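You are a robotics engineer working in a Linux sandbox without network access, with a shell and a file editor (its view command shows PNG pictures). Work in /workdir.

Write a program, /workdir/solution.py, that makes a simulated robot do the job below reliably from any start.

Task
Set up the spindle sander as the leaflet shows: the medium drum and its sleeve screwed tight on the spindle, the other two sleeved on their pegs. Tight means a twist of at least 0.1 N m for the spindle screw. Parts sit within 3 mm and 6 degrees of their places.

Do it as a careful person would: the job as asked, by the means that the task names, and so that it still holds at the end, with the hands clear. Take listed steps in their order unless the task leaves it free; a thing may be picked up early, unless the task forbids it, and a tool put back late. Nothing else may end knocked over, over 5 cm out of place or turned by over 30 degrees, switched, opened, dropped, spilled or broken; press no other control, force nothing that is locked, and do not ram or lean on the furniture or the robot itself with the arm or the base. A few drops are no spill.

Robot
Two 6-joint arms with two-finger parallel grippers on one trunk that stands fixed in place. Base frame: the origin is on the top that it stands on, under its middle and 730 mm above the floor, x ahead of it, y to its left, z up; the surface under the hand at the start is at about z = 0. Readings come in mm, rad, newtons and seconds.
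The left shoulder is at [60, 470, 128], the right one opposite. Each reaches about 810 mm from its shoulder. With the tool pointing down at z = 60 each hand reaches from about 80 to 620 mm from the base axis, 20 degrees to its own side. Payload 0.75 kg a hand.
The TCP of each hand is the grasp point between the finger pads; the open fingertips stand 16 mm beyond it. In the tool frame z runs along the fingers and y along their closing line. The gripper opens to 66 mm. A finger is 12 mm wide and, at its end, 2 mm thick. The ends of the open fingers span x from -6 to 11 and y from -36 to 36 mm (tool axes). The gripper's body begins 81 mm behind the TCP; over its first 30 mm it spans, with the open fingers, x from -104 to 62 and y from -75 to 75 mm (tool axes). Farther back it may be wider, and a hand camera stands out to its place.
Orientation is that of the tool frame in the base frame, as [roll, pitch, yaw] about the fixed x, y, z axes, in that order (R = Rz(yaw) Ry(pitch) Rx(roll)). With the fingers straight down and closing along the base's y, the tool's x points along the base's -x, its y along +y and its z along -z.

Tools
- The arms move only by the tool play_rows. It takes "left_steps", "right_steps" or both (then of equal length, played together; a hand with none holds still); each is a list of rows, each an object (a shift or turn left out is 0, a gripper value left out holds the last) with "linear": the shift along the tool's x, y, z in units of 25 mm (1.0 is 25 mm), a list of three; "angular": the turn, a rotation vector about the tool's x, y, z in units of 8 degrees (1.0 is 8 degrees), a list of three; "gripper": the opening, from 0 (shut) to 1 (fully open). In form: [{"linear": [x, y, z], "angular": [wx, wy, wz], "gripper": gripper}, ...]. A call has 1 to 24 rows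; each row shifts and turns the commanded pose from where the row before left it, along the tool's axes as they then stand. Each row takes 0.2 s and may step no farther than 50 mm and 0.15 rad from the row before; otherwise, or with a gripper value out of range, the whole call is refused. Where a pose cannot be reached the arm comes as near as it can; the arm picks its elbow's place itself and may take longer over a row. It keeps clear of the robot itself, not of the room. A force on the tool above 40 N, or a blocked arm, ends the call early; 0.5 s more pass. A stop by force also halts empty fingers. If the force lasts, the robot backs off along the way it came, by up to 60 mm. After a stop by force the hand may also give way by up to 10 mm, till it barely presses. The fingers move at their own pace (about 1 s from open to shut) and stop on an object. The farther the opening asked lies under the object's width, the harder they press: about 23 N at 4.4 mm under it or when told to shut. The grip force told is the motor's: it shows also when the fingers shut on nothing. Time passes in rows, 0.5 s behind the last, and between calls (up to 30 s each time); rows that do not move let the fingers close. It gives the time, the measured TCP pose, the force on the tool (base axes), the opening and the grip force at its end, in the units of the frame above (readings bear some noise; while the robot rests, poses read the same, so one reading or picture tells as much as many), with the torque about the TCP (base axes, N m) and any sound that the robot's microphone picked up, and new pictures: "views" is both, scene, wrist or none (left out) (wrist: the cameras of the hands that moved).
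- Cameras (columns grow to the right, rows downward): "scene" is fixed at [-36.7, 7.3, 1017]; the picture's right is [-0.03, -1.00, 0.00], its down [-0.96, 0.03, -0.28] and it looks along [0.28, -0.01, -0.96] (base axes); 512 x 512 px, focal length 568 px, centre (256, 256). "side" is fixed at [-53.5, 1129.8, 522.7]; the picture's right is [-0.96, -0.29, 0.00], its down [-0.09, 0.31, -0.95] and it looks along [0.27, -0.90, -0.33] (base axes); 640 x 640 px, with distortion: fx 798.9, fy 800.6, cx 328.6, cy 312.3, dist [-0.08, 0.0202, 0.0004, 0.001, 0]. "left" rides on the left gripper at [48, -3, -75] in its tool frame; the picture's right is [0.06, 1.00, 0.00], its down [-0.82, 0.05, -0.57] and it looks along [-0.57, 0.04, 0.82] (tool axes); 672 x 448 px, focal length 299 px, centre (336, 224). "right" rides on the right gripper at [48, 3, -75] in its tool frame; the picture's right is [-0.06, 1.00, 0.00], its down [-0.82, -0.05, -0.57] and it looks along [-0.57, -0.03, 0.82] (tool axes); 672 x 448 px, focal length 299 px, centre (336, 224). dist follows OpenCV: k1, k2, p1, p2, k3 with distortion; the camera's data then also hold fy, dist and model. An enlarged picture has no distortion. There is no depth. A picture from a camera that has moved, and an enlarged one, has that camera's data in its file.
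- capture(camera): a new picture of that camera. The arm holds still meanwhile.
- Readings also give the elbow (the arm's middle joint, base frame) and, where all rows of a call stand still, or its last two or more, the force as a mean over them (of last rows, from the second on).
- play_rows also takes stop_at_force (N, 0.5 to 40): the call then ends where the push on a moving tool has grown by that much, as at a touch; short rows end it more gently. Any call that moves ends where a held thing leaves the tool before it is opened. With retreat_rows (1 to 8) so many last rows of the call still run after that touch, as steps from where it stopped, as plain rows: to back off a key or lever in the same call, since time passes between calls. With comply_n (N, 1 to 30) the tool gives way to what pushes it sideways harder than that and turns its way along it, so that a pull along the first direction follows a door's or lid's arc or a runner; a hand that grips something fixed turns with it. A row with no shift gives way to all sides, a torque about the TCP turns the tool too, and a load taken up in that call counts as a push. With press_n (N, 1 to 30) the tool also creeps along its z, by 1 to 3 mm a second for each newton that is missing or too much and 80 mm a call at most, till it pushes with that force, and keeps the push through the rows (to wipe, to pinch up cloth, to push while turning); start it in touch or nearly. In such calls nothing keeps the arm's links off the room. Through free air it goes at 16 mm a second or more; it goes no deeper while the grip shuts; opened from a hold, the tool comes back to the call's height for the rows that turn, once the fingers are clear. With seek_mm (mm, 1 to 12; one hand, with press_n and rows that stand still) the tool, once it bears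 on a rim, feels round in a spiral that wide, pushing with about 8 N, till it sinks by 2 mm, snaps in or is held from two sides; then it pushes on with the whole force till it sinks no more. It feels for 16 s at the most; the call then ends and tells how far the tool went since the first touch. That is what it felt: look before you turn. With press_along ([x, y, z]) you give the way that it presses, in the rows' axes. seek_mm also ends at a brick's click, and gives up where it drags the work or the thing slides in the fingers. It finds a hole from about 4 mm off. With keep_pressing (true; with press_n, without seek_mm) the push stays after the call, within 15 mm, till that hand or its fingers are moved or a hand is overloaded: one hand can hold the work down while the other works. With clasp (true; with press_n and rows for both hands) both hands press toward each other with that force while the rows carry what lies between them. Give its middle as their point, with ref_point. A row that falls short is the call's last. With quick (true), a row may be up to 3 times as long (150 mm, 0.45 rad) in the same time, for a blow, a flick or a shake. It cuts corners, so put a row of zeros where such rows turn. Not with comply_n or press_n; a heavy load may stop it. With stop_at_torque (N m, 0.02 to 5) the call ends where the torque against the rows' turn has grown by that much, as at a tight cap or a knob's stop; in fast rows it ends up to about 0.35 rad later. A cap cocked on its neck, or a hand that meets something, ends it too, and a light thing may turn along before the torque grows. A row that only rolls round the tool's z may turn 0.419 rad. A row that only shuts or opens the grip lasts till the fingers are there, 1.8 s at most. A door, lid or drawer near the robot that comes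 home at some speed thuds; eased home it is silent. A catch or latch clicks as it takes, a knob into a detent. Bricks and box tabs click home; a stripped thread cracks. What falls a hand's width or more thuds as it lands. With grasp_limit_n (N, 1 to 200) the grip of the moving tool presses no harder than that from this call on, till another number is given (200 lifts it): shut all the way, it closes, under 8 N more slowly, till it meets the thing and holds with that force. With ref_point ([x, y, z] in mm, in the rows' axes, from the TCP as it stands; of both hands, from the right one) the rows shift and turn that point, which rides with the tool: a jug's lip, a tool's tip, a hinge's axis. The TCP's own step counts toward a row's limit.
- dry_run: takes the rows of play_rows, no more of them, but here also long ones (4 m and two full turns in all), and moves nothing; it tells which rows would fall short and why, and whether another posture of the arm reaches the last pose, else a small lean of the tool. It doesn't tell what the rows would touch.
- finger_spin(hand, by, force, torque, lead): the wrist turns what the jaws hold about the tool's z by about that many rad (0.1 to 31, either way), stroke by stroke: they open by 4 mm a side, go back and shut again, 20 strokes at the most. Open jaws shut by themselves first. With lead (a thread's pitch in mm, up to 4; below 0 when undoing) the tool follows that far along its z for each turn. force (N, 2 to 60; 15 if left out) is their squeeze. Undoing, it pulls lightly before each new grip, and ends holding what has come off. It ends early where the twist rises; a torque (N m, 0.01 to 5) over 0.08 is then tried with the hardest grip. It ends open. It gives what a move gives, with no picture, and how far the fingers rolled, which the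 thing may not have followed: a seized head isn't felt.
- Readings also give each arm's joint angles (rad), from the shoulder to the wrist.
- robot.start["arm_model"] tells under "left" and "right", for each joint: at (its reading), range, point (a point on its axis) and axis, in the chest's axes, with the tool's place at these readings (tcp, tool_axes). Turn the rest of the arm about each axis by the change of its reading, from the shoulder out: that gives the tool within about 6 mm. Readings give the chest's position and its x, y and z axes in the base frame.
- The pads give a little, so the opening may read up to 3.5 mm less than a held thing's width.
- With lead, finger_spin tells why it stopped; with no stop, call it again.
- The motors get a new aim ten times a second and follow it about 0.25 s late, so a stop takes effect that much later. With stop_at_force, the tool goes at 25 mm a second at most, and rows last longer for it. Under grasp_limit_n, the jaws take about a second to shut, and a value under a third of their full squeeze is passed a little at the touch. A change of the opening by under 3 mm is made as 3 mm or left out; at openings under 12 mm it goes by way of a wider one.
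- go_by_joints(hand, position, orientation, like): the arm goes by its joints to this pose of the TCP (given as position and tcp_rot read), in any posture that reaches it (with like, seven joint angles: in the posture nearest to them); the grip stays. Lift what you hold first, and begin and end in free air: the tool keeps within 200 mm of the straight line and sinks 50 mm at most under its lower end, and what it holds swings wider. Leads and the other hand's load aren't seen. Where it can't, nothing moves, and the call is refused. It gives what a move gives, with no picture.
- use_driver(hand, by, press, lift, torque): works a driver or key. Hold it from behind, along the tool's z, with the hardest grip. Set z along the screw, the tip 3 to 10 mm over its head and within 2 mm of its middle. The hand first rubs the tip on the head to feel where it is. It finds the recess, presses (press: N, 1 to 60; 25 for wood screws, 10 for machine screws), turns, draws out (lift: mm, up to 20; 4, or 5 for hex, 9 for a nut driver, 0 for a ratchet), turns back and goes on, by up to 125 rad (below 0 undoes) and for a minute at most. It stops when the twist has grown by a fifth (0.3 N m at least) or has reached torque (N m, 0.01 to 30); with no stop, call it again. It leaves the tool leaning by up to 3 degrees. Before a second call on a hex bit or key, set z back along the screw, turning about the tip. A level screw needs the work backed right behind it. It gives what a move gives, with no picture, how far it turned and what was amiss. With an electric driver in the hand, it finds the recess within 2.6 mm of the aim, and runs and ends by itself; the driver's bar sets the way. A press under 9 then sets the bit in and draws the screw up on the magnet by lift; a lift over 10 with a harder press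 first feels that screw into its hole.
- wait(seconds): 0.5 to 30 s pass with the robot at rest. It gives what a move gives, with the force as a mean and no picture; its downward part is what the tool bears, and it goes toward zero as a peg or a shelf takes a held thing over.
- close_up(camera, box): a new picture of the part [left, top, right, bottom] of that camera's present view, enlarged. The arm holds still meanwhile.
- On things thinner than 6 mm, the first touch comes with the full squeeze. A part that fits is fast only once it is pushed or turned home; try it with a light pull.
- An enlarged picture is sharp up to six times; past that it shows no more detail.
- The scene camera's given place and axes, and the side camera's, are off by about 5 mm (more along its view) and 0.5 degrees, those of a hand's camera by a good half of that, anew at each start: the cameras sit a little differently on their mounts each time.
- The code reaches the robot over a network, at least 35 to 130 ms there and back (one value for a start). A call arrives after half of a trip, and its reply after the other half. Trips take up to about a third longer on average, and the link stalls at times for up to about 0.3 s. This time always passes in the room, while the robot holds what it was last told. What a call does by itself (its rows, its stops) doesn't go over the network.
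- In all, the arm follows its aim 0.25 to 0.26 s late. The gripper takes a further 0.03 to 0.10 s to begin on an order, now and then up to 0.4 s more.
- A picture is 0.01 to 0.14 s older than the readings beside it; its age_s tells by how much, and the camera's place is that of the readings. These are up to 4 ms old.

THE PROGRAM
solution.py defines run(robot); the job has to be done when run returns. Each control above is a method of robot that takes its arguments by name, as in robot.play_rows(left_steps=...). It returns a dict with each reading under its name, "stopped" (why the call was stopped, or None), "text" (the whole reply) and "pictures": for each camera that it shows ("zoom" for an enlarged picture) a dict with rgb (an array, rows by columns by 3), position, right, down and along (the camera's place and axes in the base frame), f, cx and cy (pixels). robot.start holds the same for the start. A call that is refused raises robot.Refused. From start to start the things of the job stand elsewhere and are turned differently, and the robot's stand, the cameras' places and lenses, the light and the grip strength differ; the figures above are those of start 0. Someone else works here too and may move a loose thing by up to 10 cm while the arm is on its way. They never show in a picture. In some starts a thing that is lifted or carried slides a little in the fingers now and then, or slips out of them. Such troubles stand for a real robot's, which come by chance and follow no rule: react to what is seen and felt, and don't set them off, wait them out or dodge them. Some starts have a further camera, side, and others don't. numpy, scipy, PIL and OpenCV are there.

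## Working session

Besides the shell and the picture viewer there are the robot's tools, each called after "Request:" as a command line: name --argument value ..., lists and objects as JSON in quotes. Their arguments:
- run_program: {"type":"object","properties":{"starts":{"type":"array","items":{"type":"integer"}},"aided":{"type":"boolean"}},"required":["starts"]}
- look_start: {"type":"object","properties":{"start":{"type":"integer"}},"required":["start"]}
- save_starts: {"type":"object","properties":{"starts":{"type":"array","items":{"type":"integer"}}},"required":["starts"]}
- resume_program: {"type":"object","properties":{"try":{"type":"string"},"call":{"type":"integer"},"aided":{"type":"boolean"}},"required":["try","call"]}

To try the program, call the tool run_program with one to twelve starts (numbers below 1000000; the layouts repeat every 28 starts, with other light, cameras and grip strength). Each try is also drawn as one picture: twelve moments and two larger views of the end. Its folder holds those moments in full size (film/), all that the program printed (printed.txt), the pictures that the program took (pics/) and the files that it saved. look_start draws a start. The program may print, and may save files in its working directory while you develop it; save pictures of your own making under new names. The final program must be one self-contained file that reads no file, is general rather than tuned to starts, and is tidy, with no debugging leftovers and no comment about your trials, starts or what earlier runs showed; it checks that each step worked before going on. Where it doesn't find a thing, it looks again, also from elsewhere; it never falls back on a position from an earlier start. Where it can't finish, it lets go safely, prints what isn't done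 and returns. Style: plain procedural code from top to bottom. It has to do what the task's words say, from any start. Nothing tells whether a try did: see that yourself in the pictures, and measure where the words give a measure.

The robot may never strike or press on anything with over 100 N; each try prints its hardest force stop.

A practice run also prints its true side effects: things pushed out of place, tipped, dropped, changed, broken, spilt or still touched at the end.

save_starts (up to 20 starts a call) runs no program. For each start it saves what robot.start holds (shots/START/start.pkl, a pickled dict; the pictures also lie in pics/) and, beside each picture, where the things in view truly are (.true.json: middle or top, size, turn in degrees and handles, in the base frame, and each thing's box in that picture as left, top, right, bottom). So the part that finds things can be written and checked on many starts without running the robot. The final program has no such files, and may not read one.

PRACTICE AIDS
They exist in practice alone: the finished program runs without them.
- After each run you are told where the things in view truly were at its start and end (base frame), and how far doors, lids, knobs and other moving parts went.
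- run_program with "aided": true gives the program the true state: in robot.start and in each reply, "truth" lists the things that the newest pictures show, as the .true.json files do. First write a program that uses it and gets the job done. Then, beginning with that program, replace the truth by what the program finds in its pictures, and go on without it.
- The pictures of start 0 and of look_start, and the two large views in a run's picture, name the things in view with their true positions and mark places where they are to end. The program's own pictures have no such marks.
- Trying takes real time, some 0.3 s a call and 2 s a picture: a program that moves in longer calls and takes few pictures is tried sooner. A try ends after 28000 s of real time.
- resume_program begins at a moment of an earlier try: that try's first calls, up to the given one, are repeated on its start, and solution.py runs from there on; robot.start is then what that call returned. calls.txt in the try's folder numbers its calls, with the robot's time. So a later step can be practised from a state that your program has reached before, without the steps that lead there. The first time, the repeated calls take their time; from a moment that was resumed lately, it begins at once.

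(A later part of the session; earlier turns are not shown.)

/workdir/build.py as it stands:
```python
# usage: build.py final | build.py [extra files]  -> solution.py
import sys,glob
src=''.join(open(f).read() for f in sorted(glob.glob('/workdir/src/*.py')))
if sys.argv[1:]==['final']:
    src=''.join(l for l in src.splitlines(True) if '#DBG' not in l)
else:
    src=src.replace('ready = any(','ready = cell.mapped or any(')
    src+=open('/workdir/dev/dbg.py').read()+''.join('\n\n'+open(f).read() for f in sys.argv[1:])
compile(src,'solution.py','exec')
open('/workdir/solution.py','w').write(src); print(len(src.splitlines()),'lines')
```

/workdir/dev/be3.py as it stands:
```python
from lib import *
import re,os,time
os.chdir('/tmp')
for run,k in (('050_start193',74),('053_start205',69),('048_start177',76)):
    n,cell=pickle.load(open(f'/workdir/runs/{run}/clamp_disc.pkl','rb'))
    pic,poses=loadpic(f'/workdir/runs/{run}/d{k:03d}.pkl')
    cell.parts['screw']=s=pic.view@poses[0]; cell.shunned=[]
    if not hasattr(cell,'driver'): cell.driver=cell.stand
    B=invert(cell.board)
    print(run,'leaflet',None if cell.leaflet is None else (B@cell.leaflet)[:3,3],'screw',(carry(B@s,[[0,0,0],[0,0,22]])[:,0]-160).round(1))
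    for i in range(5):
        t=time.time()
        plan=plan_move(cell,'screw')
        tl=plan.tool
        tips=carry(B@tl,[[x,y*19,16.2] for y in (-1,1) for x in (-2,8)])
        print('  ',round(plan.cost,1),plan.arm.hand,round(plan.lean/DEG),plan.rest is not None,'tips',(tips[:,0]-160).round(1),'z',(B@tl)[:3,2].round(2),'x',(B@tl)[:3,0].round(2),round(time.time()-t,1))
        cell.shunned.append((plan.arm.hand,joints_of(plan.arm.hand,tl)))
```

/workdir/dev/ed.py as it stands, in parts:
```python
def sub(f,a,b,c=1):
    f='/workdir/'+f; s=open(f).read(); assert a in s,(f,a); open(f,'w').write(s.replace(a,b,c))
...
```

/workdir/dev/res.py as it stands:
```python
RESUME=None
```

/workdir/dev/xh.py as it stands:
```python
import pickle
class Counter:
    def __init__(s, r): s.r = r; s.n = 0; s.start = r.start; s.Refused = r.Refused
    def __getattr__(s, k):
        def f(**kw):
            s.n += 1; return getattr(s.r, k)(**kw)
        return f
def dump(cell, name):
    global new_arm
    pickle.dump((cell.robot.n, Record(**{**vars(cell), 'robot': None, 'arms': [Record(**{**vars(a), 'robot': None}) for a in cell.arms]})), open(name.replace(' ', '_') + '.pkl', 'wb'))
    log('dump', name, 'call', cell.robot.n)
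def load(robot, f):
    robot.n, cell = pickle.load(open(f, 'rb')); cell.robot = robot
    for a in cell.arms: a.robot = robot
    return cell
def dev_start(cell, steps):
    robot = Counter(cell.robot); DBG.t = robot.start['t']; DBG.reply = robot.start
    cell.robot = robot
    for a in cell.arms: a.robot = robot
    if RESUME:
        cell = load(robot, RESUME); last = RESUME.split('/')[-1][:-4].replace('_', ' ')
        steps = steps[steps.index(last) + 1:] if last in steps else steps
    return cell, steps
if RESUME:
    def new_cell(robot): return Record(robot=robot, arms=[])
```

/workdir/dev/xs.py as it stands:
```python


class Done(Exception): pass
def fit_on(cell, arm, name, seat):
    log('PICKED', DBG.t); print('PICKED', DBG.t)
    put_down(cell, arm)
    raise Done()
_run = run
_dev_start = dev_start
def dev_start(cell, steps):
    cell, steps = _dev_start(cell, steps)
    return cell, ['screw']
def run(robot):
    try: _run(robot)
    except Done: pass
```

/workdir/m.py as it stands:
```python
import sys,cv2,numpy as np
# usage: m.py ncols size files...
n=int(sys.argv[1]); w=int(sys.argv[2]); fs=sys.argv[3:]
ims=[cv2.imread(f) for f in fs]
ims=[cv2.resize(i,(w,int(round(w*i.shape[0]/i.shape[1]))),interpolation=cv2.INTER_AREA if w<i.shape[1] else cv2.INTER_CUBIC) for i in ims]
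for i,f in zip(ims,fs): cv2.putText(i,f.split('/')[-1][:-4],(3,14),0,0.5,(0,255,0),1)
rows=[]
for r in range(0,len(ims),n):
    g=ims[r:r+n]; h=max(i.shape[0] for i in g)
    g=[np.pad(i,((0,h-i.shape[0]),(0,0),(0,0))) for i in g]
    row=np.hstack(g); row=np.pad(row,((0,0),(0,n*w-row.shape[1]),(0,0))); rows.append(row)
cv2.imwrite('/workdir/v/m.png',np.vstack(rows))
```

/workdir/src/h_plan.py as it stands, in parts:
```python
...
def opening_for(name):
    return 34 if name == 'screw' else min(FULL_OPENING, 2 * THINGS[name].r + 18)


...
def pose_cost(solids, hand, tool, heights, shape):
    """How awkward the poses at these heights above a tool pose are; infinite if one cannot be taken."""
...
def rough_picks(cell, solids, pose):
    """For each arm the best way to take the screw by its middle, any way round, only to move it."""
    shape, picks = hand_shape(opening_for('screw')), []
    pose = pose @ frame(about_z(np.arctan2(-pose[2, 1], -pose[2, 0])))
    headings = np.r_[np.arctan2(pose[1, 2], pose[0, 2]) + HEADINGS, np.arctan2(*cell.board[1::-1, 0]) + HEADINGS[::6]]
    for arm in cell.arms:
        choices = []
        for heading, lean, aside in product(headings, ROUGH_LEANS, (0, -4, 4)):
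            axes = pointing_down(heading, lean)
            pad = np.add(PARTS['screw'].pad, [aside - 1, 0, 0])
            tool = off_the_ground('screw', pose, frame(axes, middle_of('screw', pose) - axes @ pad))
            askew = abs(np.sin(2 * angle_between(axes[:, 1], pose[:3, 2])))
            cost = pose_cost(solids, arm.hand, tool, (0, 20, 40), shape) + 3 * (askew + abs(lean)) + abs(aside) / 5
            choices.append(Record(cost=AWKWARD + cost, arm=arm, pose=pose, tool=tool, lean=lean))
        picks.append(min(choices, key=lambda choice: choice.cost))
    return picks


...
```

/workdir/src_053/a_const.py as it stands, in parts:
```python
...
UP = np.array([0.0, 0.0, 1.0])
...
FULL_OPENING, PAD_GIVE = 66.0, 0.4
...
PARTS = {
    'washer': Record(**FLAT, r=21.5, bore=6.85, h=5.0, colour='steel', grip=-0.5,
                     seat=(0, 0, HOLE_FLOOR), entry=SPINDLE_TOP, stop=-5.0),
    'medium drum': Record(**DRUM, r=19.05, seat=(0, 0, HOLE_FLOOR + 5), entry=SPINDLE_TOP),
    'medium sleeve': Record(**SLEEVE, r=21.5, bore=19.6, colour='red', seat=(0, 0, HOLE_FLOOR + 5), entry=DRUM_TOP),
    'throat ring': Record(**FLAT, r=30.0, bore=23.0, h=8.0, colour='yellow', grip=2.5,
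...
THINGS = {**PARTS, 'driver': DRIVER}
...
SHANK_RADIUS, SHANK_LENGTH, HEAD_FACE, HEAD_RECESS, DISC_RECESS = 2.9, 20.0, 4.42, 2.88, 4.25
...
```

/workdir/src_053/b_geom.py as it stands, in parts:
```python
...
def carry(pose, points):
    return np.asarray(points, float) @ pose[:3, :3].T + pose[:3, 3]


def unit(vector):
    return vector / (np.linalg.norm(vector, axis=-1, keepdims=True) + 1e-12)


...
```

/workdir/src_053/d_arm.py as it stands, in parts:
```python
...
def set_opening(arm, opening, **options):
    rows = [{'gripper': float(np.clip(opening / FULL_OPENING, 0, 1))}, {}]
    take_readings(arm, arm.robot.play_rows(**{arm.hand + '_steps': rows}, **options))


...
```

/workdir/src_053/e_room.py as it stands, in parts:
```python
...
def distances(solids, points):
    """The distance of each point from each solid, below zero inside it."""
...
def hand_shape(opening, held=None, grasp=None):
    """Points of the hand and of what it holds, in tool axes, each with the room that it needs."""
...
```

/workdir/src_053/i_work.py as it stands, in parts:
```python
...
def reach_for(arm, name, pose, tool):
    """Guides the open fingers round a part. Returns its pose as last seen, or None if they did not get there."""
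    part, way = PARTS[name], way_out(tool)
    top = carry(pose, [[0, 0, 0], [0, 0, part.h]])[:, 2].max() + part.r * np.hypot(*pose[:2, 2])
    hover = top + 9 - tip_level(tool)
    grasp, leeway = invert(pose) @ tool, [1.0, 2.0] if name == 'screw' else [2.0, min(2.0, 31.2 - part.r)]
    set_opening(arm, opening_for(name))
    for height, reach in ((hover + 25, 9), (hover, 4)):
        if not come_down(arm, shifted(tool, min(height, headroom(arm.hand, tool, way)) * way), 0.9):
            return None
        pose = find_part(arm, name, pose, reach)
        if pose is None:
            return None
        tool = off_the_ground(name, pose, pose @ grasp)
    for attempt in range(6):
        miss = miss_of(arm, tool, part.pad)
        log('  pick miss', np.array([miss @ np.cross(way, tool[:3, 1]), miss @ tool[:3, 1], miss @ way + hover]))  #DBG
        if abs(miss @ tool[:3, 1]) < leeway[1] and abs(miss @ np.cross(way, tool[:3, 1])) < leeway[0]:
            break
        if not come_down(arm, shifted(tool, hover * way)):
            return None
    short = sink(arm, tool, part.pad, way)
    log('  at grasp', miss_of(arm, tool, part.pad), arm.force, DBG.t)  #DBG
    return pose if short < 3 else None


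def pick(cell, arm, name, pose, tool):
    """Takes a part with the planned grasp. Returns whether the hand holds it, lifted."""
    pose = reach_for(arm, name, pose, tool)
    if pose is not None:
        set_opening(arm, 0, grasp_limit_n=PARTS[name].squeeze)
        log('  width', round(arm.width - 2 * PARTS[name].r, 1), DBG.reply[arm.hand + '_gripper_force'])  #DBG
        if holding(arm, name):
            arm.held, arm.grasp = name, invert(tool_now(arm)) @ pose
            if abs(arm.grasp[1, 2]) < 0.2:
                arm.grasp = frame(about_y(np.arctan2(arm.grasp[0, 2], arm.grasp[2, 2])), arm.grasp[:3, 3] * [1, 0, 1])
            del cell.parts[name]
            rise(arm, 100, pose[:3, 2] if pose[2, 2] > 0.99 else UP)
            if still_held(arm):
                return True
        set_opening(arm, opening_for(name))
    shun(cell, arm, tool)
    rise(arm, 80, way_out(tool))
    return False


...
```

```bash
cd /workdir && for r in 137 205 193 25; do echo "#### $r"; sed -n '/===== screw 0/,$p' runs/054_start$r/log.txt | cut -c1-125 | grep -v "travel\|  sander\|pick miss\|shifts\|   sink\|^survey\|^sander" | awk '/part screw/{l=$0;next} /at grasp/{print l} {print}' | head -40; done
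```

```text
#### 137
===== screw 0 110.9
plan screw 26.0 right -12 110.9 [   0.86   -0.49    0.15  217.46 -304.83   14.87]
  part screw 13 0.78 [522.01 -58.12   4.32] [ 0.77 -0.18  0.69] [0.08 0.98 0.16] [0.78 0.78]
  at grasp [-0.98 -0.16  0.35] [ 4.2  4.2 -0.2] 149.2
  width 12.3 30.5
put down screw [ 217.46 -304.83   14.87] [ 0.86 -0.49  0.15] 0.7896469467482915
STOP 156.0 right stopped in row 13 (right hand): the held thing left the tool; the commanded pose is now the measured one
shun right
===== screw 1 159.5
  scores screw [ 61. 499. -80.  17.  15.] [ 53. 236. -77. 169. 100.] [  26.  237.  -73.  165. -100.]
plan screw 12.2 right 90 169.5 [   0.86   -0.49    0.15  218.59 -244.84   14.87]
  part screw 16 0.84 [501.39 -77.56  16.63] [-0.7   0.58 -0.01] [0.45 0.88 0.14] [0.81 0.84]
  at grasp [0.35 0.04 1.66] [3.4 1.8 1.8] 222.5
  width -1.4 30.9
  held screw 17 0.79 [-0.01 -1.11  1.08] [-2.99  0.01 -0.  ] y 0.0
put down screw [ 218.59 -244.84   14.87] [ 0.86 -0.49  0.15] 1.198884264192011
===== screw 2 249.7
plan screw 2.4 right -50 249.7 
  part screw 20 0.85 [ 229.22 -250.33   16.37] [ 0.03 -0.03  0.69] [ 0.85 -0.5   0.16] [0.83 0.85]
  at grasp [-1.91  1.29  0.1 ] [0.6 0.1 3.5] 278.8
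  width -1.4 30.9
  held screw 21 0.88 [-1.35 -0.1  -0.82] [-0.14 -0.1  -0.  ] y -0.05
PICKED 283.1
  held screw 22 0.92 [-0.11 -0.03 -0.28] [-0.08 -0.05 -0.  ] y -0.05
put down screw [ 218.59 -244.84   14.87] [ 0.86 -0.49  0.15] 1.2859450859446606
#### 205
===== screw 0 98.1
plan screw 18.3 left 0 98.1 [  0.49   0.86   0.15 453.34 361.76  14.87]
  part screw 13 0.69 [511.3  346.64   1.87] [ 0.97 -0.71 -1.72] [0.65 0.75 0.13] [0.53 0.69]
  at grasp [ 0.33 -0.59 -1.13] [-1.1 -0.1  9.3] 132.5
  width -1.4 32.7
shun left
===== screw 1 140.8
  scores screw [ 56. 534. 365.   5.  15.] [  50.  532.  364.    8. -100.] [ 28. 529. 359.  12. 100.]
plan screw 4.6 left -50 145.6 
  part screw 16 0.79 [536.81 367.76   3.58] [-1.04 -0.   -0.21] [-0.62 -0.77  0.15] [0.74 0.79]
  at grasp [ 0.03 -1.26 -0.69] [ 0.3 -1.2  3. ] 194.9
  width -1.4 32.9
  held screw 17 0.9 [-0.12  1.76 -1.5 ] [4.42 0.5  0.02] y 0.11
PICKED 199.4
  held screw 18 0.9 [ 0.02 -0.08  0.05] [-0.19  0.    0.  ] y 0.1
put down screw [459.25 140.17  14.87] [0.   0.99 0.15] 1.2417913539746879
#### 193
===== screw 0 109.5
plan screw 25.5 right -12 109.5 [   0.86   -0.49    0.15  221.16 -302.67   14.87]
  over 12 [0.47 0.04 0.02]
  part screw 14 0.79 [520.81 -57.6    3.76] [ 0.06  0.08 -0.38] [0.08 0.98 0.16] [0.78 0.79]
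  at grasp [-1.4   0.36  0.04] [3.8 3.6 5.1] 145.2
  width 12.0 32.6
put down screw [ 221.16 -302.67   14.87] [ 0.86 -0.49  0.15] 0.7848448372997381
===== screw 1 171.0
plan screw 2.4 right -50 171.0 
  part screw 17 0.8 [ 227.88 -307.05   16.01] [-0.74 -0.01  0.07] [ 0.85 -0.51  0.16] [0.8  0.46]
  at grasp [ 0.63  0.81 -0.31] [-0.5 -0.4  1.2] 197.8
  width -1.5 33.5
  held screw 18 0.62 [ 1.32 -0.41 -0.64] [-1.24 -3.47 -0.06] y 0.06
PICKED 202.1
  held screw 19 0.88 [ 0.07 -0.91  0.03] [-2.14 -0.17 -0.  ] y -0.05
put down screw [ 221.4  -242.67   14.87] [ 0.86 -0.49  0.15] 1.1982031458505018
#### 25
===== screw 0 112.8
plan screw 25.1 right -12 112.8 [   0.86   -0.49    0.15  219.21 -304.45   14.87]
  part screw 13 0.76 [521.04 -58.82   3.37] [-0.97  0.63  0.08] [0.08 0.98 0.16] [0.76 0.75]
  at grasp [-2.26  0.94 -0.15] [4.1 3.9 1.4] 148.9
  width 12.0 33.2
put down screw [ 219.21 -304.45   14.87] [ 0.86 -0.49  0.15] 0.8090013988264367
===== screw 1 175.1
plan screw 2.5 right -50 175.1 
  part screw 16 0.78 [ 225.44 -313.26   16.71] [0.33 0.12 0.52] [ 0.84 -0.52  0.16] [0.78 0.45]
  at grasp [-0.15  0.57 -0.19] [ 1.3 -0.1  1.5] 203.4
  width -1.5 33.5
  held screw 17 0.89 [ 0.42 -0.45 -1.01] [-1.13 -2.04  0.  ] y -0.02
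PICKED 207.9
  held screw 18 0.85 [-0.05  0.01 -0.15] [ 0.01 -0.06 -0.  ] y -0.02
put down screw [ 220.11 -244.46   14.87] [ 0.86 -0.49  0.15] 1.2591576042581072
```

```bash
cd /workdir && python3 m.py 4 400 runs/054_start9/d01[1-8]_*.jpg runs/054_start177/d01[34]_*.jpg runs/054_start177/d02[24]_*.jpg
```

```text
(no output)
```

View /workdir/v/m.png

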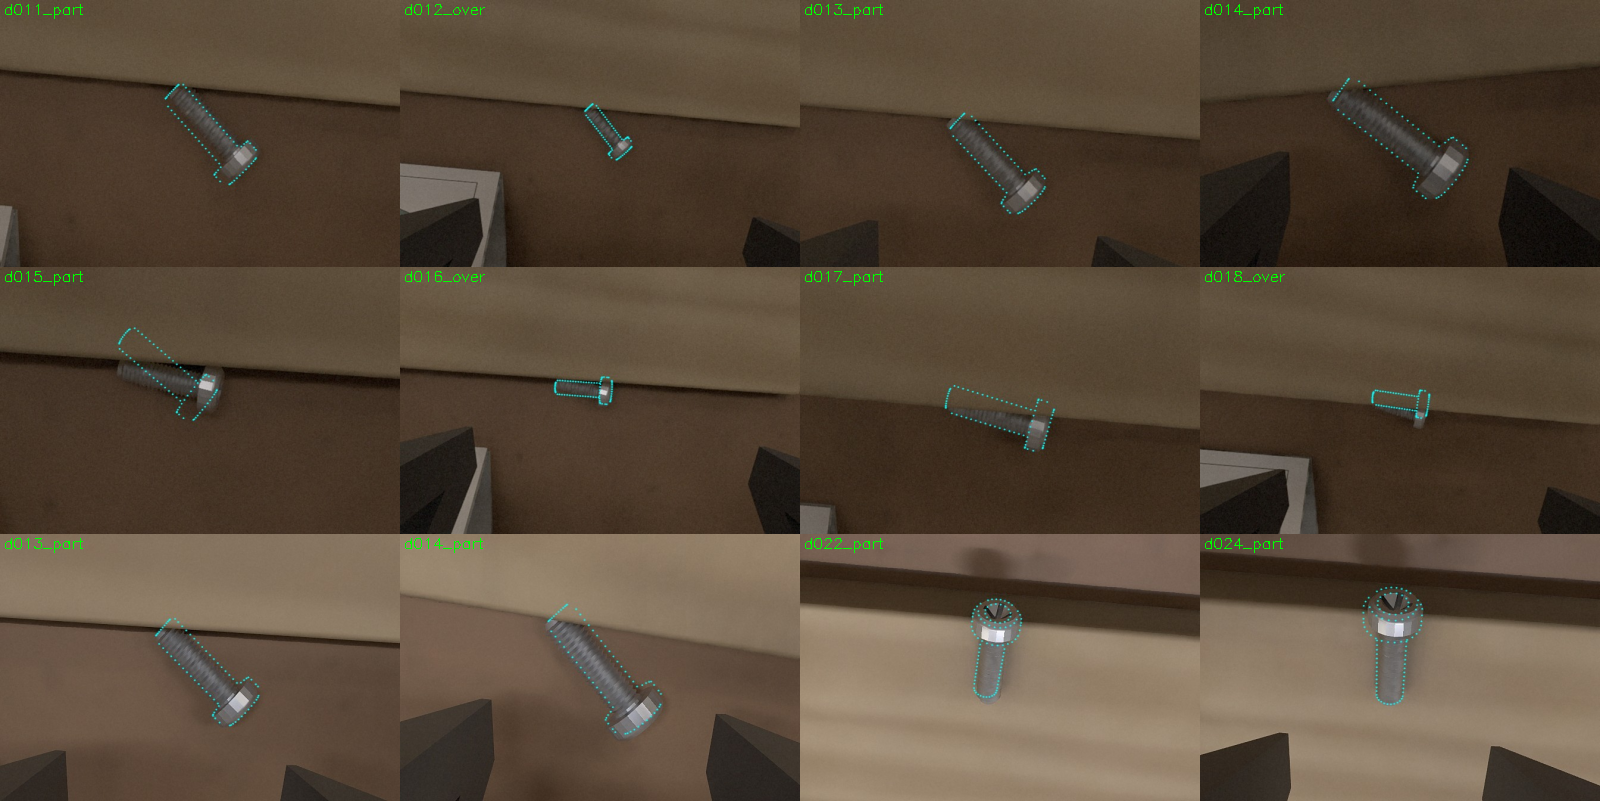

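```bash
cd /workdir && grep -n "opening_for" src/*.py
```

```text
src/h_plan.py:45:    low = floor + 0.3 - tip_level(tool, opening_for(name) * (abs(tool[2, 1]) > 0.1))
src/h_plan.py:49:def opening_for(name):
src/h_plan.py:85:    part, shape = PARTS[name], hand_shape(opening_for(name))
src/h_plan.py:163:    shape, picks = hand_shape(opening_for('screw')), []
src/h_plan.py:205:    shape = hand_shape(opening_for(name), name if name == 'driver' else None, grasp)
src/i_work.py:122:    set_opening(arm, opening_for(name))
src/i_work.py:156:        set_opening(arm, opening_for(name))
src/i_work.py:187:    set_opening(arm, opening_for(name))
```

```bash
cd /workdir && python3 - <<'E'
import sys; sys.path.insert(0,'dev')
from ed import sub
sub('src/h_plan.py', """def opening_for(name):
    return 34 if name == 'screw' else min(FULL_OPENING, 2 * THINGS[name].r + 18)
""", """def opening_for(name, crosswise=False):
    \"\"\"The opening that clears a part. The screw needs less of it if the fingers are known to close across it.\"\"\"
    return (21 if crosswise else 34) if name == 'screw' else min(FULL_OPENING, 2 * THINGS[name].r + 18)
""")
sub('src/h_plan.py', "    part, shape = PARTS[name], hand_shape(opening_for(name))\n", "    part, shape = PARTS[name], hand_shape(opening_for(name, crosswise=True))\n")
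sub('src/h_plan.py', """            cost = pose_cost(solids, arm.hand, tool, (0, 20, 40), shape) + 3 * (askew + abs(lean)) + abs(aside) / 5
""", """            hidden = distances(solids, ends + 9 * unit((tool @ arm.mount)[:3, 3] - ends)).min() < 2
            cost = pose_cost(solids, arm.hand, tool, (0, 20, 40), shape) + abs(aside) / 5
            cost += 3 * (2 * askew + abs(lean) + hidden)
""")
sub('src/h_plan.py', """    shape, picks = hand_shape(opening_for('screw')), []
""", """    shape, ends, picks = hand_shape(opening_for('screw')), carry(pose, [[0, 0, 0], SHANK_LENGTH * UP]), []
""")
sub('src/i_work.py', """    set_opening(arm, opening_for(name))
    for height, reach in ((hover""", """    for height, reach in ((hover""")
sub('src/i_work.py', """    pose = reach_for(arm, name, pose, tool)
    if pose is not None:
""", """    opening = opening_for(name, crosswise=abs(tool[:3, 1] @ pose[:3, 2]) < 0.2)
    set_opening(arm, opening)
    pose = reach_for(arm, name, pose, tool)
    if pose is not None:
""")
sub('src/i_work.py', """                return True
        set_opening(arm, opening_for(name))
""", """                return True
        set_opening(arm, opening)
""")
E
sed -i 's/y\*19/y*(19 if abs(tl[:3,1]@s[:3,2])>.2 else 12.5)/' dev/be3.py; cd dev && python3 be3.py
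```

```text
050_start193 leaflet [202.24   7.54 -11.15] screw [7.2 8.8]
   26.5 right -12 True tips [ 7.8 17.5  7.8 17.5] z [ 0.21 -0.   -0.98] x [ 0.98 -0.    0.21] 3.2
   28.5 right -12 True tips [ 7.8 17.5  7.8 17.5] z [ 0.21 -0.   -0.98] x [ 0.98 -0.    0.21] 3.3
   34.5 right -12 True tips [ 7.8 17.5  7.8 17.5] z [ 0.21 -0.   -0.98] x [ 0.98 -0.    0.21] 3.2
   44.5 right -12 True tips [ 7.8 17.5  7.8 17.5] z [ 0.21 -0.   -0.98] x [ 0.98 -0.    0.21] 3.1
   48.8 right -20 True tips [14.5 23.4  2.  10.8] z [ 0.32 -0.11 -0.94] x [ 0.89 -0.31  0.34] 2.5
053_start205 leaflet [194.1   59.35 -15.75] screw [ 3.2 17.4]
   15.5 left -50 False tips [ 3.1  8.7 22.  27.6] z [-0.33 -0.39 -0.86] x [ 0.56  0.65 -0.51] 2.7
   17.5 left -50 False tips [ 3.1  8.7 22.  27.6] z [-0.33 -0.39 -0.86] x [ 0.56  0.65 -0.51] 4.1
   19.2 left 75 True tips [30.1 23.6 11.2  4.7] z [-0.07 -0.08 -0.99] x [-0.65 -0.75  0.1 ] 6.1
   19.7 left 45 True tips [28.4 23.1  9.5  4.2] z [-0.38 -0.44 -0.81] x [-0.53 -0.61  0.58] 6.3
   20.8 left 90 True tips [30.6 24.2 11.7  5.3] z [ 0.11  0.12 -0.99] x [-0.64 -0.75 -0.16] 6.1
048_start177 leaflet [193.58  56.76 -11.52] screw [ 1.6 15.6]
   21.5 left -50 False tips [ 1.3  6.9 20.4 25.9] z [-0.33 -0.39 -0.86] x [ 0.56  0.66 -0.51] 2.9
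   23.5 left -50 False tips [ 1.3  6.9 20.4 25.9] z [-0.33 -0.39 -0.86] x [ 0.56  0.66 -0.51] 6.2
   24.3 left 75 True tips [28.4 22.   9.4  2.9] z [-0.06 -0.07 -1.  ] x [-0.64 -0.76  0.1 ] 6.3
   24.6 left 0 True tips [ 8.2 18.2  8.2 18.2] z [-0.  0. -1.] x [ 1. -0. -0.] 6.4
   24.9 left 0 True tips [18.2  8.2 18.2  8.2] z [ 0. -0. -1.] x [-1.  0. -0.] 7.0
```

```bash
cd /workdir && python3 build.py dev/res.py dev/xh.py dev/xs.py && sed -i 's/^def fit_on(cell, arm, name, seat):/_survey = survey\ndef survey(cell, sought=None):\n    if DBG.t > 420: raise Done()\n    return _survey(cell, sought)\ndef fit_on(cell, arm, name, seat):/; s/^    put_down(cell, arm)$//' dev/xs.py && python3 build.py dev/res.py dev/xh.py dev/xs.py; cat dev/xs.py
```

```text
2652 lines
2656 lines


class Done(Exception): pass
_survey = survey
def survey(cell, sought=None):
    if DBG.t > 420: raise Done()
    return _survey(cell, sought)
def fit_on(cell, arm, name, seat):
    log('PICKED', DBG.t); print('PICKED', DBG.t)

    raise Done()
_run = run
_dev_start = dev_start
def dev_start(cell, steps):
    cell, steps = _dev_start(cell, steps)
    return cell, ['screw']
def run(robot):
    try: _run(robot)
    except Done: pass
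```

Request:
run_program --starts '[9,177,205,93,116,125]'

```text
start 9: the program ran to its end; ended at 230 s after 96 calls; force stops 0; side effects: sd screw is still touched; picture: runs/055_start9/film.png
truly, at the start (base frame, mm): spindle sander middle [298.0, 33.0, 82.0], turned -90.0 degrees; bottom washer middle [373.0, 225.0, 23.0], turned -90.0 degrees; medium rubber drum middle [320.0, 384.0, 47.0], turned -97.0 degrees; medium sanding sleeve middle [425.0, 48.0, 47.0], turned 174.0 degrees; small rubber drum middle [140.0, -46.0, 13.0], turned 90.0 degrees; small sanding sleeve middle [262.0, -213.0, 47.0], turned -69.0 degrees; large rubber drum middle [444.0, -79.0, 47.0], turned -54.0 degrees; large sanding sleeve middle [466.0, -174.0, 47.0], turned 158.0 degrees; throat ring middle [368.0, 310.0, 26.0], turned -90.0 degrees; clamp disc middle [344.0, -157.0, 17.0], turned 177.0 degrees; spindle screw middle [508.0, 350.0, 4.0], turned -69.0 degrees; electric cross screwdriver middle [437.0, -305.0, 171.0], turned -90.0 degrees; way bar (green end pushed in: it drives in; red: o middle [432.0, -305.0, 120.0], slid to 5.0 (shut -5.0, open 5.0); electric cross screwdriver shaft middle [438.0, -305.0, 67.0], turned to -0.0 degrees (shut 0.0, open 360.0); tool block middle [438.0, -305.0, 47.0], turned -90.0 degrees
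truly, at the end (base frame, mm): spindle sander middle [298.0, 33.0, 82.0], turned -90.0 degrees; bottom washer middle [373.0, 225.0, 23.0], turned -90.0 degrees; medium rubber drum middle [320.0, 384.0, 47.0], turned -97.0 degrees; medium sanding sleeve middle [425.0, 48.0, 47.0], turned 174.0 degrees; small rubber drum middle [140.0, -46.0, 13.0], turned 90.0 degrees; small sanding sleeve middle [262.0, -213.0, 47.0], turned -69.0 degrees; large rubber drum middle [444.0, -79.0, 47.0], turned -54.0 degrees; large sanding sleeve middle [466.0, -174.0, 47.0], turned 158.0 degrees; throat ring middle [368.0, 310.0, 26.0], turned -90.0 degrees; clamp disc middle [344.0, -157.0, 17.0], turned 177.0 degrees; spindle screw middle [445.0, 265.0, 102.0], turned -71.0 degrees; spindle sander leaflet middle [626.0, 92.0, 133.0], turned -90.0 degrees; spindle sander board middle [338.0, 35.0, 12.0], turned -90.0 degrees; electric cross screwdriver middle [437.0, -305.0, 171.0], turned -90.0 degrees; way bar (green end pushed in: it drives in; red: o middle [432.0, -305.0, 120.0], slid to 5.0 (shut -5.0, open 5.0); electric cross screwdriver shaft middle [438.0, -305.0, 67.0], turned to -0.4 degrees (shut 0.0, open 360.0)
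truly, parts that move: way bar (green end pushed in: it drives in; red: o slides from -5 (shut) to 5 (open) mm: 5 at the start, 5 to 5 on the way, 5 at the end; electric cross screwdriver shaft turns from 0 (shut) to 360 (open) degrees: -0 at the start, -0.4 to -0 on the way, -0.4 at the end
PICKED 230.2

start 177: the program ran to its end; ended at 175 s after 77 calls; force stops 0; side effects: sd screw is still touched; picture: runs/055_start177/film.png
truly, at the start (base frame, mm): spindle sander middle [298.0, 33.0, 82.0], turned -90.0 degrees; bottom washer middle [373.0, 225.0, 23.0], turned -90.0 degrees; medium rubber drum middle [320.0, 384.0, 47.0], turned -97.0 degrees; medium sanding sleeve middle [425.0, 48.0, 47.0], turned 174.0 degrees; small rubber drum middle [140.0, -46.0, 13.0], turned 90.0 degrees; small sanding sleeve middle [262.0, -213.0, 47.0], turned -69.0 degrees; large rubber drum middle [444.0, -79.0, 47.0], turned -54.0 degrees; large sanding sleeve middle [466.0, -174.0, 47.0], turned 158.0 degrees; throat ring middle [368.0, 310.0, 26.0], turned -90.0 degrees; clamp disc middle [344.0, -157.0, 17.0], turned 177.0 degrees; spindle screw middle [508.0, 350.0, 4.0], turned -69.0 degrees; electric cross screwdriver middle [437.0, -305.0, 171.0], turned -90.0 degrees; way bar (green end pushed in: it drives in; red: o middle [432.0, -305.0, 120.0], slid to 5.0 (shut -5.0, open 5.0); tool block middle [438.0, -305.0, 47.0], turned -90.0 degrees; spindle sander board middle [338.0, 35.0, 12.0], turned -90.0 degrees; spindle sander leaflet middle [626.0, 92.0, 133.0], turned -90.0 degrees
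truly, at the end (base frame, mm): spindle sander middle [298.0, 32.0, 82.0], turned -90.0 degrees; bottom washer middle [373.0, 225.0, 23.0], turned -90.0 degrees; medium rubber drum middle [320.0, 384.0, 47.0], turned -97.0 degrees; medium sanding sleeve middle [425.0, 48.0, 47.0], turned 174.0 degrees; small rubber drum middle [140.0, -46.0, 13.0], turned 90.0 degrees; small sanding sleeve middle [262.0, -213.0, 47.0], turned -69.0 degrees; large rubber drum middle [444.0, -79.0, 47.0], turned -54.0 degrees; large sanding sleeve middle [466.0, -174.0, 47.0], turned 158.0 degrees; throat ring middle [368.0, 310.0, 26.0], turned -90.0 degrees; clamp disc middle [344.0, -157.0, 17.0], turned 177.0 degrees; spindle screw middle [451.0, 375.0, 105.0], turned -30.0 degrees; electric cross screwdriver middle [437.0, -305.0, 171.0], turned -90.0 degrees; way bar (green end pushed in: it drives in; red: o middle [432.0, -305.0, 120.0], slid to 5.0 (shut -5.0, open 5.0); spindle sander leaflet middle [626.0, 92.0, 133.0], turned -90.0 degrees; tool block middle [438.0, -305.0, 47.0], turned -90.0 degrees; spindle sander board middle [338.0, 35.0, 12.0], turned -90.0 degrees
truly, parts that move: way bar (green end pushed in: it drives in; red: o slides from -5 (shut) to 5 (open) mm: 5 at the start, 5 to 5 on the way, 5 at the end; electric cross screwdriver shaft turns from 0 (shut) to 360 (open) degrees: -0 at the start, -0 to -0 on the way, -0 at the end
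PICKED 175.4

start 205: the program ran to its end; ended at 137 s after 60 calls; force stops 0; side effects: sd screw is still touched; picture: runs/055_start205/film.png
truly, at the start (base frame, mm): spindle sander middle [298.0, 33.0, 82.0], turned -90.0 degrees; bottom washer middle [373.0, 225.0, 23.0], turned -90.0 degrees; medium rubber drum middle [320.0, 384.0, 47.0], turned -97.0 degrees; medium sanding sleeve middle [425.0, 48.0, 47.0], turned 174.0 degrees; small rubber drum middle [140.0, -46.0, 13.0], turned 90.0 degrees; small sanding sleeve middle [262.0, -213.0, 47.0], turned -69.0 degrees; large rubber drum middle [444.0, -79.0, 47.0], turned -54.0 degrees; large sanding sleeve middle [466.0, -174.0, 47.0], turned 158.0 degrees; throat ring middle [368.0, 310.0, 26.0], turned -90.0 degrees; clamp disc middle [344.0, -157.0, 17.0], turned 177.0 degrees; spindle screw middle [508.0, 350.0, 4.0], turned -69.0 degrees; electric cross screwdriver middle [437.0, -305.0, 171.0], turned -90.0 degrees; way bar (green end pushed in: it drives in; red: o middle [432.0, -305.0, 120.0], slid to 5.0 (shut -5.0, open 5.0); tool block middle [438.0, -305.0, 47.0], turned -90.0 degrees
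truly, at the end (base frame, mm): spindle sander middle [298.0, 33.0, 82.0], turned -90.0 degrees; bottom washer middle [373.0, 225.0, 23.0], turned -90.0 degrees; medium rubber drum middle [320.0, 384.0, 47.0], turned -97.0 degrees; medium sanding sleeve middle [425.0, 48.0, 47.0], turned 174.0 degrees; small rubber drum middle [140.0, -46.0, 13.0], turned 90.0 degrees; small sanding sleeve middle [262.0, -213.0, 47.0], turned -69.0 degrees; large rubber drum middle [444.0, -79.0, 47.0], turned -54.0 degrees; large sanding sleeve middle [466.0, -174.0, 47.0], turned 158.0 degrees; throat ring middle [368.0, 310.0, 26.0], turned -90.0 degrees; clamp disc middle [344.0, -157.0, 17.0], turned 177.0 degrees; spindle screw middle [505.0, 353.0, 81.0], turned -72.0 degrees; spindle sander leaflet middle [626.0, 92.0, 133.0], turned -90.0 degrees; electric cross screwdriver middle [437.0, -305.0, 171.0], turned -90.0 degrees; way bar (green end pushed in: it drives in; red: o middle [432.0, -305.0, 120.0], slid to 5.0 (shut -5.0, open 5.0); electric cross screwdriver shaft middle [438.0, -305.0, 67.0], turned to -0.0 degrees (shut 0.0, open 360.0); spindle sander board middle [338.0, 35.0, 12.0], turned -90.0 degrees
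truly, parts that move: way bar (green end pushed in: it drives in; red: o slides from -5 (shut) to 5 (open) mm: 5 at the start, 5 to 5 on the way, 5 at the end; electric cross screwdriver shaft turns from 0 (shut) to 360 (open) degrees: -0 at the start, -0 to -0 on the way, -0 at the end
PICKED 136.9

start 93: the program ran to its end; ended at 180 s after 80 calls; force stops 0; side effects: sd screw is still touched; picture: runs/055_start93/film.png
truly, at the start (base frame, mm): spindle sander middle [298.0, 33.0, 82.0], turned -90.0 degrees; bottom washer middle [373.0, 225.0, 23.0], turned -90.0 degrees; medium rubber drum middle [320.0, 384.0, 47.0], turned -97.0 degrees; medium sanding sleeve middle [425.0, 48.0, 47.0], turned 174.0 degrees; small rubber drum middle [140.0, -46.0, 13.0], turned 90.0 degrees; small sanding sleeve middle [262.0, -213.0, 47.0], turned -69.0 degrees; large rubber drum middle [444.0, -79.0, 47.0], turned -54.0 degrees; large sanding sleeve middle [466.0, -174.0, 47.0], turned 158.0 degrees; throat ring middle [368.0, 310.0, 26.0], turned -90.0 degrees; clamp disc middle [344.0, -157.0, 17.0], turned 177.0 degrees; spindle screw middle [508.0, 350.0, 4.0], turned -69.0 degrees; electric cross screwdriver middle [437.0, -305.0, 171.0], turned -90.0 degrees; way bar (green end pushed in: it drives in; red: o middle [432.0, -305.0, 120.0], slid to 5.0 (shut -5.0, open 5.0); tool block middle [438.0, -305.0, 47.0], turned -90.0 degrees; spindle sander board middle [338.0, 35.0, 12.0], turned -90.0 degrees; spindle sander leaflet middle [626.0, 92.0, 133.0], turned -90.0 degrees
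truly, at the end (base frame, mm): spindle sander middle [298.0, 32.0, 82.0], turned -90.0 degrees; bottom washer middle [373.0, 225.0, 23.0], turned -90.0 degrees; medium rubber drum middle [320.0, 384.0, 47.0], turned -97.0 degrees; medium sanding sleeve middle [425.0, 48.0, 47.0], turned 174.0 degrees; small rubber drum middle [140.0, -46.0, 13.0], turned 90.0 degrees; small sanding sleeve middle [262.0, -213.0, 47.0], turned -69.0 degrees; large rubber drum middle [444.0, -79.0, 47.0], turned -54.0 degrees; large sanding sleeve middle [466.0, -174.0, 47.0], turned 158.0 degrees; throat ring middle [368.0, 310.0, 26.0], turned -90.0 degrees; clamp disc middle [344.0, -157.0, 17.0], turned 177.0 degrees; spindle screw middle [452.0, 374.0, 103.0], turned -31.0 degrees; electric cross screwdriver middle [437.0, -305.0, 171.0], turned -90.0 degrees; way bar (green end pushed in: it drives in; red: o middle [432.0, -305.0, 120.0], slid to 5.0 (shut -5.0, open 5.0); spindle sander leaflet middle [626.0, 92.0, 133.0], turned -90.0 degrees; tool block middle [438.0, -305.0, 47.0], turned -90.0 degrees; spindle sander board middle [338.0, 35.0, 12.0], turned -90.0 degrees
truly, parts that move: way bar (green end pushed in: it drives in; red: o slides from -5 (shut) to 5 (open) mm: 5 at the start, 5 to 5 on the way, 5 at the end; electric cross screwdriver shaft turns from 0 (shut) to 360 (open) degrees: -0 at the start, -0 to -0 on the way, -0 at the end
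PICKED 180.3

start 116: the program ran to its end; ended at 138 s after 59 calls; force stops 0; side effects: sd screw is still touched; picture: runs/055_start116/film.png
truly, at the start (base frame, mm): spindle sander middle [248.0, -7.0, 80.0], turned 10.0 degrees; bottom washer middle [398.0, 193.0, 23.0], turned -90.0 degrees; medium rubber drum middle [265.0, 207.0, 47.0], turned -83.0 degrees; medium sanding sleeve middle [506.0, 361.0, 47.0], turned 67.0 degrees; small rubber drum middle [457.0, 113.0, 47.0], turned -137.0 degrees; small sanding sleeve middle [281.0, -271.0, 47.0], turned -147.0 degrees; large rubber drum middle [485.0, 10.0, 47.0], turned 7.0 degrees; large sanding sleeve middle [413.0, -218.0, 47.0], turned -144.0 degrees; throat ring middle [394.0, 278.0, 26.0], turned -90.0 degrees; clamp disc middle [224.0, -224.0, 17.0], turned -21.0 degrees; spindle screw middle [506.0, 218.0, 16.0], turned 3.0 degrees; electric cross screwdriver middle [459.0, -337.0, 171.0], turned -90.0 degrees; way bar (green end pushed in: it drives in; red: o middle [455.0, -337.0, 120.0], slid to 5.0 (shut -5.0, open 5.0); electric cross screwdriver shaft middle [460.0, -337.0, 67.0], turned to -0.0 degrees (shut 0.0, open 360.0); tool block middle [460.0, -337.0, 47.0], turned -90.0 degrees; spindle sander board middle [362.0, 3.0, 12.0], turned -90.0 degrees
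truly, at the end (base frame, mm): spindle sander middle [248.0, -7.0, 80.0], turned 10.0 degrees; bottom washer middle [398.0, 193.0, 23.0], turned -90.0 degrees; medium rubber drum middle [265.0, 207.0, 47.0], turned -83.0 degrees; medium sanding sleeve middle [506.0, 361.0, 47.0], turned 67.0 degrees; small rubber drum middle [457.0, 113.0, 47.0], turned -137.0 degrees; small sanding sleeve middle [281.0, -271.0, 47.0], turned -147.0 degrees; large rubber drum middle [485.0, 10.0, 47.0], turned 7.0 degrees; large sanding sleeve middle [413.0, -218.0, 47.0], turned -144.0 degrees; throat ring middle [394.0, 278.0, 26.0], turned -90.0 degrees; clamp disc middle [224.0, -224.0, 17.0], turned -21.0 degrees; spindle screw middle [502.0, 224.0, 95.0], turned -11.0 degrees; spindle sander leaflet middle [671.0, 36.0, 133.0], turned -93.0 degrees; spindle sander board middle [362.0, 3.0, 12.0], turned -90.0 degrees; electric cross screwdriver middle [459.0, -337.0, 171.0], turned -90.0 degrees; way bar (green end pushed in: it drives in; red: o middle [455.0, -337.0, 120.0], slid to 5.0 (shut -5.0, open 5.0); electric cross screwdriver shaft middle [460.0, -337.0, 67.0], turned to 0.1 degrees (shut 0.0, open 360.0)
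truly, parts that move: way bar (green end pushed in: it drives in; red: o slides from -5 (shut) to 5 (open) mm: 5 at the start, 5 to 5 on the way, 5 at the end; electric cross screwdriver shaft turns from 0 (shut) to 360 (open) degrees: -0 at the start, -0 to 0.1 on the way, 0.1 at the end
PICKED 138.2

start 125: the program ran to its end; ended at 194 s after 82 calls; force stops 0; side effects: sd screw is still touched; picture: runs/055_start125/film.png
truly, at the start (base frame, mm): spindle sander middle [216.0, -83.0, 80.0], turned 95.0 degrees; bottom washer middle [409.0, 149.0, 23.0], turned -94.0 degrees; medium rubber drum middle [530.0, 281.0, 47.0], turned -88.0 degrees; medium sanding sleeve middle [467.0, 77.0, 47.0], turned -137.0 degrees; small rubber drum middle [503.0, -1.0, 47.0], turned -168.0 degrees; small sanding sleeve middle [218.0, -285.0, 47.0], turned 50.0 degrees; large rubber drum middle [439.0, -139.0, 47.0], turned 11.0 degrees; large sanding sleeve middle [317.0, -341.0, 47.0], turned -2.0 degrees; throat ring middle [409.0, 234.0, 26.0], turned -94.0 degrees; clamp disc middle [360.0, -268.0, 17.0], turned -138.0 degrees; spindle screw middle [406.0, -53.0, 16.0], turned -135.0 degrees; spindle sander board middle [362.0, -39.0, 12.0], turned -94.0 degrees; electric cross screwdriver middle [439.0, -384.0, 171.0], turned -94.0 degrees; way bar (green end pushed in: it drives in; red: o middle [434.0, -384.0, 120.0], slid to 5.0 (shut -5.0, open 5.0); electric cross screwdriver shaft middle [440.0, -384.0, 67.0], turned to -0.0 degrees (shut 0.0, open 360.0); spindle sander leaflet middle [669.0, -42.0, 133.0], turned -89.0 degrees
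truly, at the end (base frame, mm): spindle sander middle [216.0, -83.0, 80.0], turned 95.0 degrees; bottom washer middle [409.0, 149.0, 23.0], turned -94.0 degrees; medium rubber drum middle [530.0, 281.0, 47.0], turned -88.0 degrees; medium sanding sleeve middle [467.0, 77.0, 47.0], turned -137.0 degrees; small rubber drum middle [503.0, -1.0, 47.0], turned -168.0 degrees; small sanding sleeve middle [218.0, -285.0, 47.0], turned 50.0 degrees; large rubber drum middle [439.0, -139.0, 47.0], turned 11.0 degrees; large sanding sleeve middle [317.0, -341.0, 47.0], turned -2.0 degrees; throat ring middle [409.0, 234.0, 26.0], turned -94.0 degrees; clamp disc middle [360.0, -268.0, 17.0], turned -138.0 degrees; spindle screw middle [251.0, 134.0, 103.0], turned -57.0 degrees; spindle sander board middle [362.0, -39.0, 12.0], turned -94.0 degrees; electric cross screwdriver middle [439.0, -384.0, 171.0], turned -94.0 degrees; way bar (green end pushed in: it drives in; red: o middle [434.0, -384.0, 120.0], slid to 5.0 (shut -5.0, open 5.0); electric cross screwdriver shaft middle [440.0, -384.0, 67.0], turned to 0.0 degrees (shut 0.0, open 360.0); tool block middle [440.0, -384.0, 47.0], turned -94.0 degrees
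truly, parts that move: way bar (green end pushed in: it drives in; red: o slides from -5 (shut) to 5 (open) mm: 5 at the start, 5 to 5 on the way, 5 at the end; electric cross screwdriver shaft turns from 0 (shut) to 360 (open) degrees: -0 at the start, -0 to -0 on the way, 0 at the end
PICKED 193.7
```

```bash
cd /workdir; for r in 9 177 205 93 116 125; do echo "#### $r"; sed -n '/===== screw 0/,$p' runs/055_start$r/log.txt | cut -c1-115 | grep -v "travel\|  sander\|pick miss\|shifts\|   sink\|^survey\|^sander" | head -40; done
```

```text
#### 9
===== screw 0 93.1
plan screw 22.7 left 0 93.1 [ -0.    -0.99   0.15 456.91 325.3   14.87]
  part screw 11 0.78 [509.92 347.62   5.15] [4.6  0.13 0.51] [0.63 0.76 0.15] [0.54 0.78]
  part screw 12 0.85 [510.24 347.03   3.67] [ 4.92 -0.46 -0.97] [0.64 0.75 0.15] [0.78 0.85]
REFUSE -0.0791757401437887
shun left
===== screw 1 124.1
plan screw 6.6 left -50 124.1 
  part screw 13 0.81 [509.65 344.92   2.82] [-0.27 -2.7  -2.33] [0.64 0.75 0.16] [0.81 0.77]
  part screw 14 0.81 [510.73 346.25   3.73] [ 0.81 -1.37 -1.43] [0.64 0.75 0.17] [0.81 0.51]
  part screw 15 0.8 [509.71 345.33   3.41] [-1.02 -0.92 -0.32] [0.64 0.76 0.16] [0.78 0.8 ]
  at grasp [ 0.06 -1.81 -0.24] [-5.5  1.1  7.6] 157.1
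  width -1.4 33.0
  held screw 16 0.87 [-10.53   2.23   3.41] [ 5.6  28.97 -0.54] y 0.18
  held screw 17 0.82 [-0.02 -0.21 -0.01] [-0.54  0.04  0.  ] y 0.18
put down screw [461.62 252.25  13.04] [-0.34  0.1   0.93] 0.5556043594556357
===== screw 2 183.8
plan screw 11.0 left -30 183.8 [  0.     0.99   0.15 456.32 361.56  14.87]
  part screw 18 0.78 [450.54 259.14  15.25] [-1.21  1.46 -1.39] [-0.94  0.31  0.15] [0.78 0.78]
plan screw 3.6 left -62 189.8 
  part screw 19 0.81 [452.96 256.81  14.48] [ 0.54  0.06 -2.17] [-0.94  0.3   0.16] [0.79 0.81]
  part screw 20 0.78 [451.35 257.92  15.16] [ 0.8  -1.23 -0.08] [-0.94  0.31  0.17] [0.78 0.78]
  part screw 21 0.81 [451.19 258.1   15.46] [-0.16  0.18  0.3 ] [-0.94  0.3   0.16] [0.8  0.81]
  at grasp [-1.75 -1.29  0.1 ] [0.6 0.5 2.8] 225.9
  width -1.4 32.6
  held screw 22 0.74 [ 0.97  0.05 -0.34] [-0.05 -1.38  0.  ] y 0.07
PICKED 230.2
#### 177
===== screw 0 87.0
plan screw 17.5 left -50 87.0 
  part screw 11 0.78 [508.24 346.42   2.42] [-1.28  0.61 -2.23] [0.64 0.75 0.16] [0.76 0.78]
  part screw 12 0.8 [510.12 346.27   2.85] [ 0.61  0.46 -1.79] [0.64 0.75 0.16] [0.8  0.79]
  part screw 13 0.84 [510.29 346.64   3.73] [0.16 0.37 0.88] [0.64 0.75 0.16] [0.82 0.84]
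  at grasp [-0.79  0.01 -0.59] [-0.1 -1.7  1. ] 121.9
  width -1.5 32.9
  held screw 14 0.92 [-5.79  1.78  0.4 ] [ 4.59 15.35 -0.46] y 0.07
  held screw 15 0.9 [0.01 0.24 0.03] [ 0.62 -0.02 -0.  ] y 0.08
put down screw [460.3  360.01  14.87] [0.   0.99 0.15] 2.011658299669631
===== screw 1 142.9
plan screw 2.3 left -50 142.9 
  part screw 16 0.8 [459.77 370.01  14.81] [ 0.84 -4.67 -1.83] [-0.02  0.99  0.15] [0.8  0.79]
  part screw 17 0.82 [458.7  372.77  15.19] [-0.26  0.89 -1.45] [-0.02  0.99  0.16] [0.82 0.82]
  part screw 18 0.87 [458.53 372.97  15.28] [-0.17  0.2   0.09] [-0.02  0.99  0.16] [0.87 0.87]
  at grasp [-1.03 -1.65 -0.67] [1.  0.3 1.9] 171.1
  width -1.4 32.6
  held screw 19 0.89 [-0.07 -0.81 -0.21] [-2.37 -0.13  0.01] y 0.08
PICKED 175.4
#### 205
===== screw 0 95.1
plan screw 23.6 left -50 95.1 
  part screw 11 0.78 [509.19 346.4    1.67] [ 1.72  3.34 -2.97] [0.64 0.75 0.15] [0.78 0.78]
  part screw 12 0.79 [510.27 345.46   2.52] [ 2.8   2.41 -2.12] [0.64 0.75 0.16] [0.76 0.79]
  part screw 13 0.83 [510.08 345.94   2.58] [-0.19  0.47  0.06] [0.64 0.75 0.16] [0.81 0.83]
  at grasp [ 0.22 -0.32 -0.87] [1.7 0.  9.5] 132.7
  width -1.4 32.8
  held screw 14 0.96 [-3.3   4.45  1.69] [11.63  9.97 -1.22] y 0.12
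PICKED 136.9
#### 93
===== screw 0 93.4
plan screw 14.9 left -50 93.4 
  part screw 11 0.84 [509.98 347.62   3.72] [ 0.34  0.62 -0.92] [0.63 0.76 0.16] [0.84 0.84]
  part screw 12 0.78 [509.57 346.6    2.86] [-0.06 -0.4  -1.79] [0.64 0.75 0.16] [0.78 0.78]
  part screw 13 0.83 [509.88 346.9    3.53] [0.31 0.29 0.68] [0.64 0.75 0.16] [0.81 0.83]
  at grasp [0.63 0.38 0.08] [-0.7 -0.8  2.2] 124.9
  width -1.4 22.8
  held screw 14 0.8 [-8.9   2.9   1.11] [ 7.45 24.06 -1.5 ] y 0.09
  held screw 15 0.79 [-0.03 -0.18 -0.41] [-0.35  0.01  0.  ] y 0.09
put down screw [459.69 359.64  14.87] [0.   0.99 0.15] 3.9260763581032556
===== screw 1 147.1
plan screw 2.3 left -50 147.1 
  part screw 16 0.79 [459.53 370.55  13.91] [ 0.37 -1.67 -2.74] [0.05 0.99 0.15] [0.78 0.79]
  part screw 17 0.66 [459.54 371.66  14.72] [ 0.23  1.34 -1.92] [0.05 0.99 0.16] [0.66 0.49]
  part screw 18 0.76 [458.9  371.16  14.94] [-0.65 -0.51  0.23] [0.05 0.99 0.16] [0.76 0.76]
  at grasp [ 1.88 -0.27 -0.35] [-1.4  0.7  4.9] 176.2
  width -1.4 23.1
  held screw 19 0.9 [ 0.31 -0.47  0.69] [-1.35  0.24  0.  ] y 0.04
PICKED 180.3
#### 116
===== screw 0 101.6
plan screw 3.1 left -50 101.6 
  part screw 11 0.87 [504.63 221.83  19.58] [2.38 0.95 2.94] [-0.54  0.82  0.16] [0.84 0.87]
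  part screw 12 0.78 [502.85 221.2   17.32] [-1.73  1.81  0.68] [-0.54  0.83  0.16] [0.78 0.76]
  part screw 13 0.83 [502.93 221.08  17.48] [ 0.08 -0.12  0.16] [-0.54  0.83  0.16] [0.83 0.83]
  at grasp [-2.15 -0.17 -0.22] [-0.9  1.   6.1] 133.8
  width -1.4 33.1
  held screw 14 0.86 [ 0.72  1.61 -0.3 ] [ 4.27 -1.25 -0.06] y 0.01
PICKED 138.2
#### 125
===== screw 0 98.9
plan screw 9.6 right 105 98.9 [  0.49   0.86   0.15 239.26 118.    14.87]
  part screw 11 0.76 [399.29 -54.41  16.23] [-0.27 -1.32 -0.42] [ 0.95 -0.27  0.15] [0.59 0.76]
  part screw 12 0.89 [399.72 -53.72  16.2 ] [ 0.83 -0.32 -0.44] [ 0.95 -0.28  0.14] [0.86 0.89]
  part screw 13 0.79 [398.37 -53.14  18.01] [-1.35  0.58  1.81] [ 0.95 -0.27  0.14] [0.79 0.79]
  at grasp [-1.7   1.25  0.15] [0.7 0.8 1.2] 134.1
  width -1.5 26.1
  held screw 14 0.77 [-0.12  1.37 -0.38] [3.95 0.35 0.01] y -0.1
put down screw [239.26 118.    14.87] [0.49 0.86 0.15] 1.22896504734211
===== screw 1 152.2
plan screw 2.6 left -50 152.2 
  part screw 15 0.86 [247.52 128.07  16.75] [ 0.3  -1.5   0.11] [0.47 0.87 0.16] [0.84 0.86]
  part screw 16 0.78 [246.62 128.38  16.86] [-0.07 -1.93  0.22] [0.48 0.86 0.16] [0.78 0.78]
  part screw 17 0.78 [246.95 128.43  16.87] [0.33 0.06 0.01] [0.48 0.86 0.16] [0.78 0.78]
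  at grasp [-0.13  0.26 -0.45] [-0.5  0.1  1.6] 189.6
  width -1.5 26.0
  held screw 18 0.9 [ 0.65  0.39 -0.11] [ 0.88 -0.56 -0.  ] y 0.06
PICKED 193.7
```

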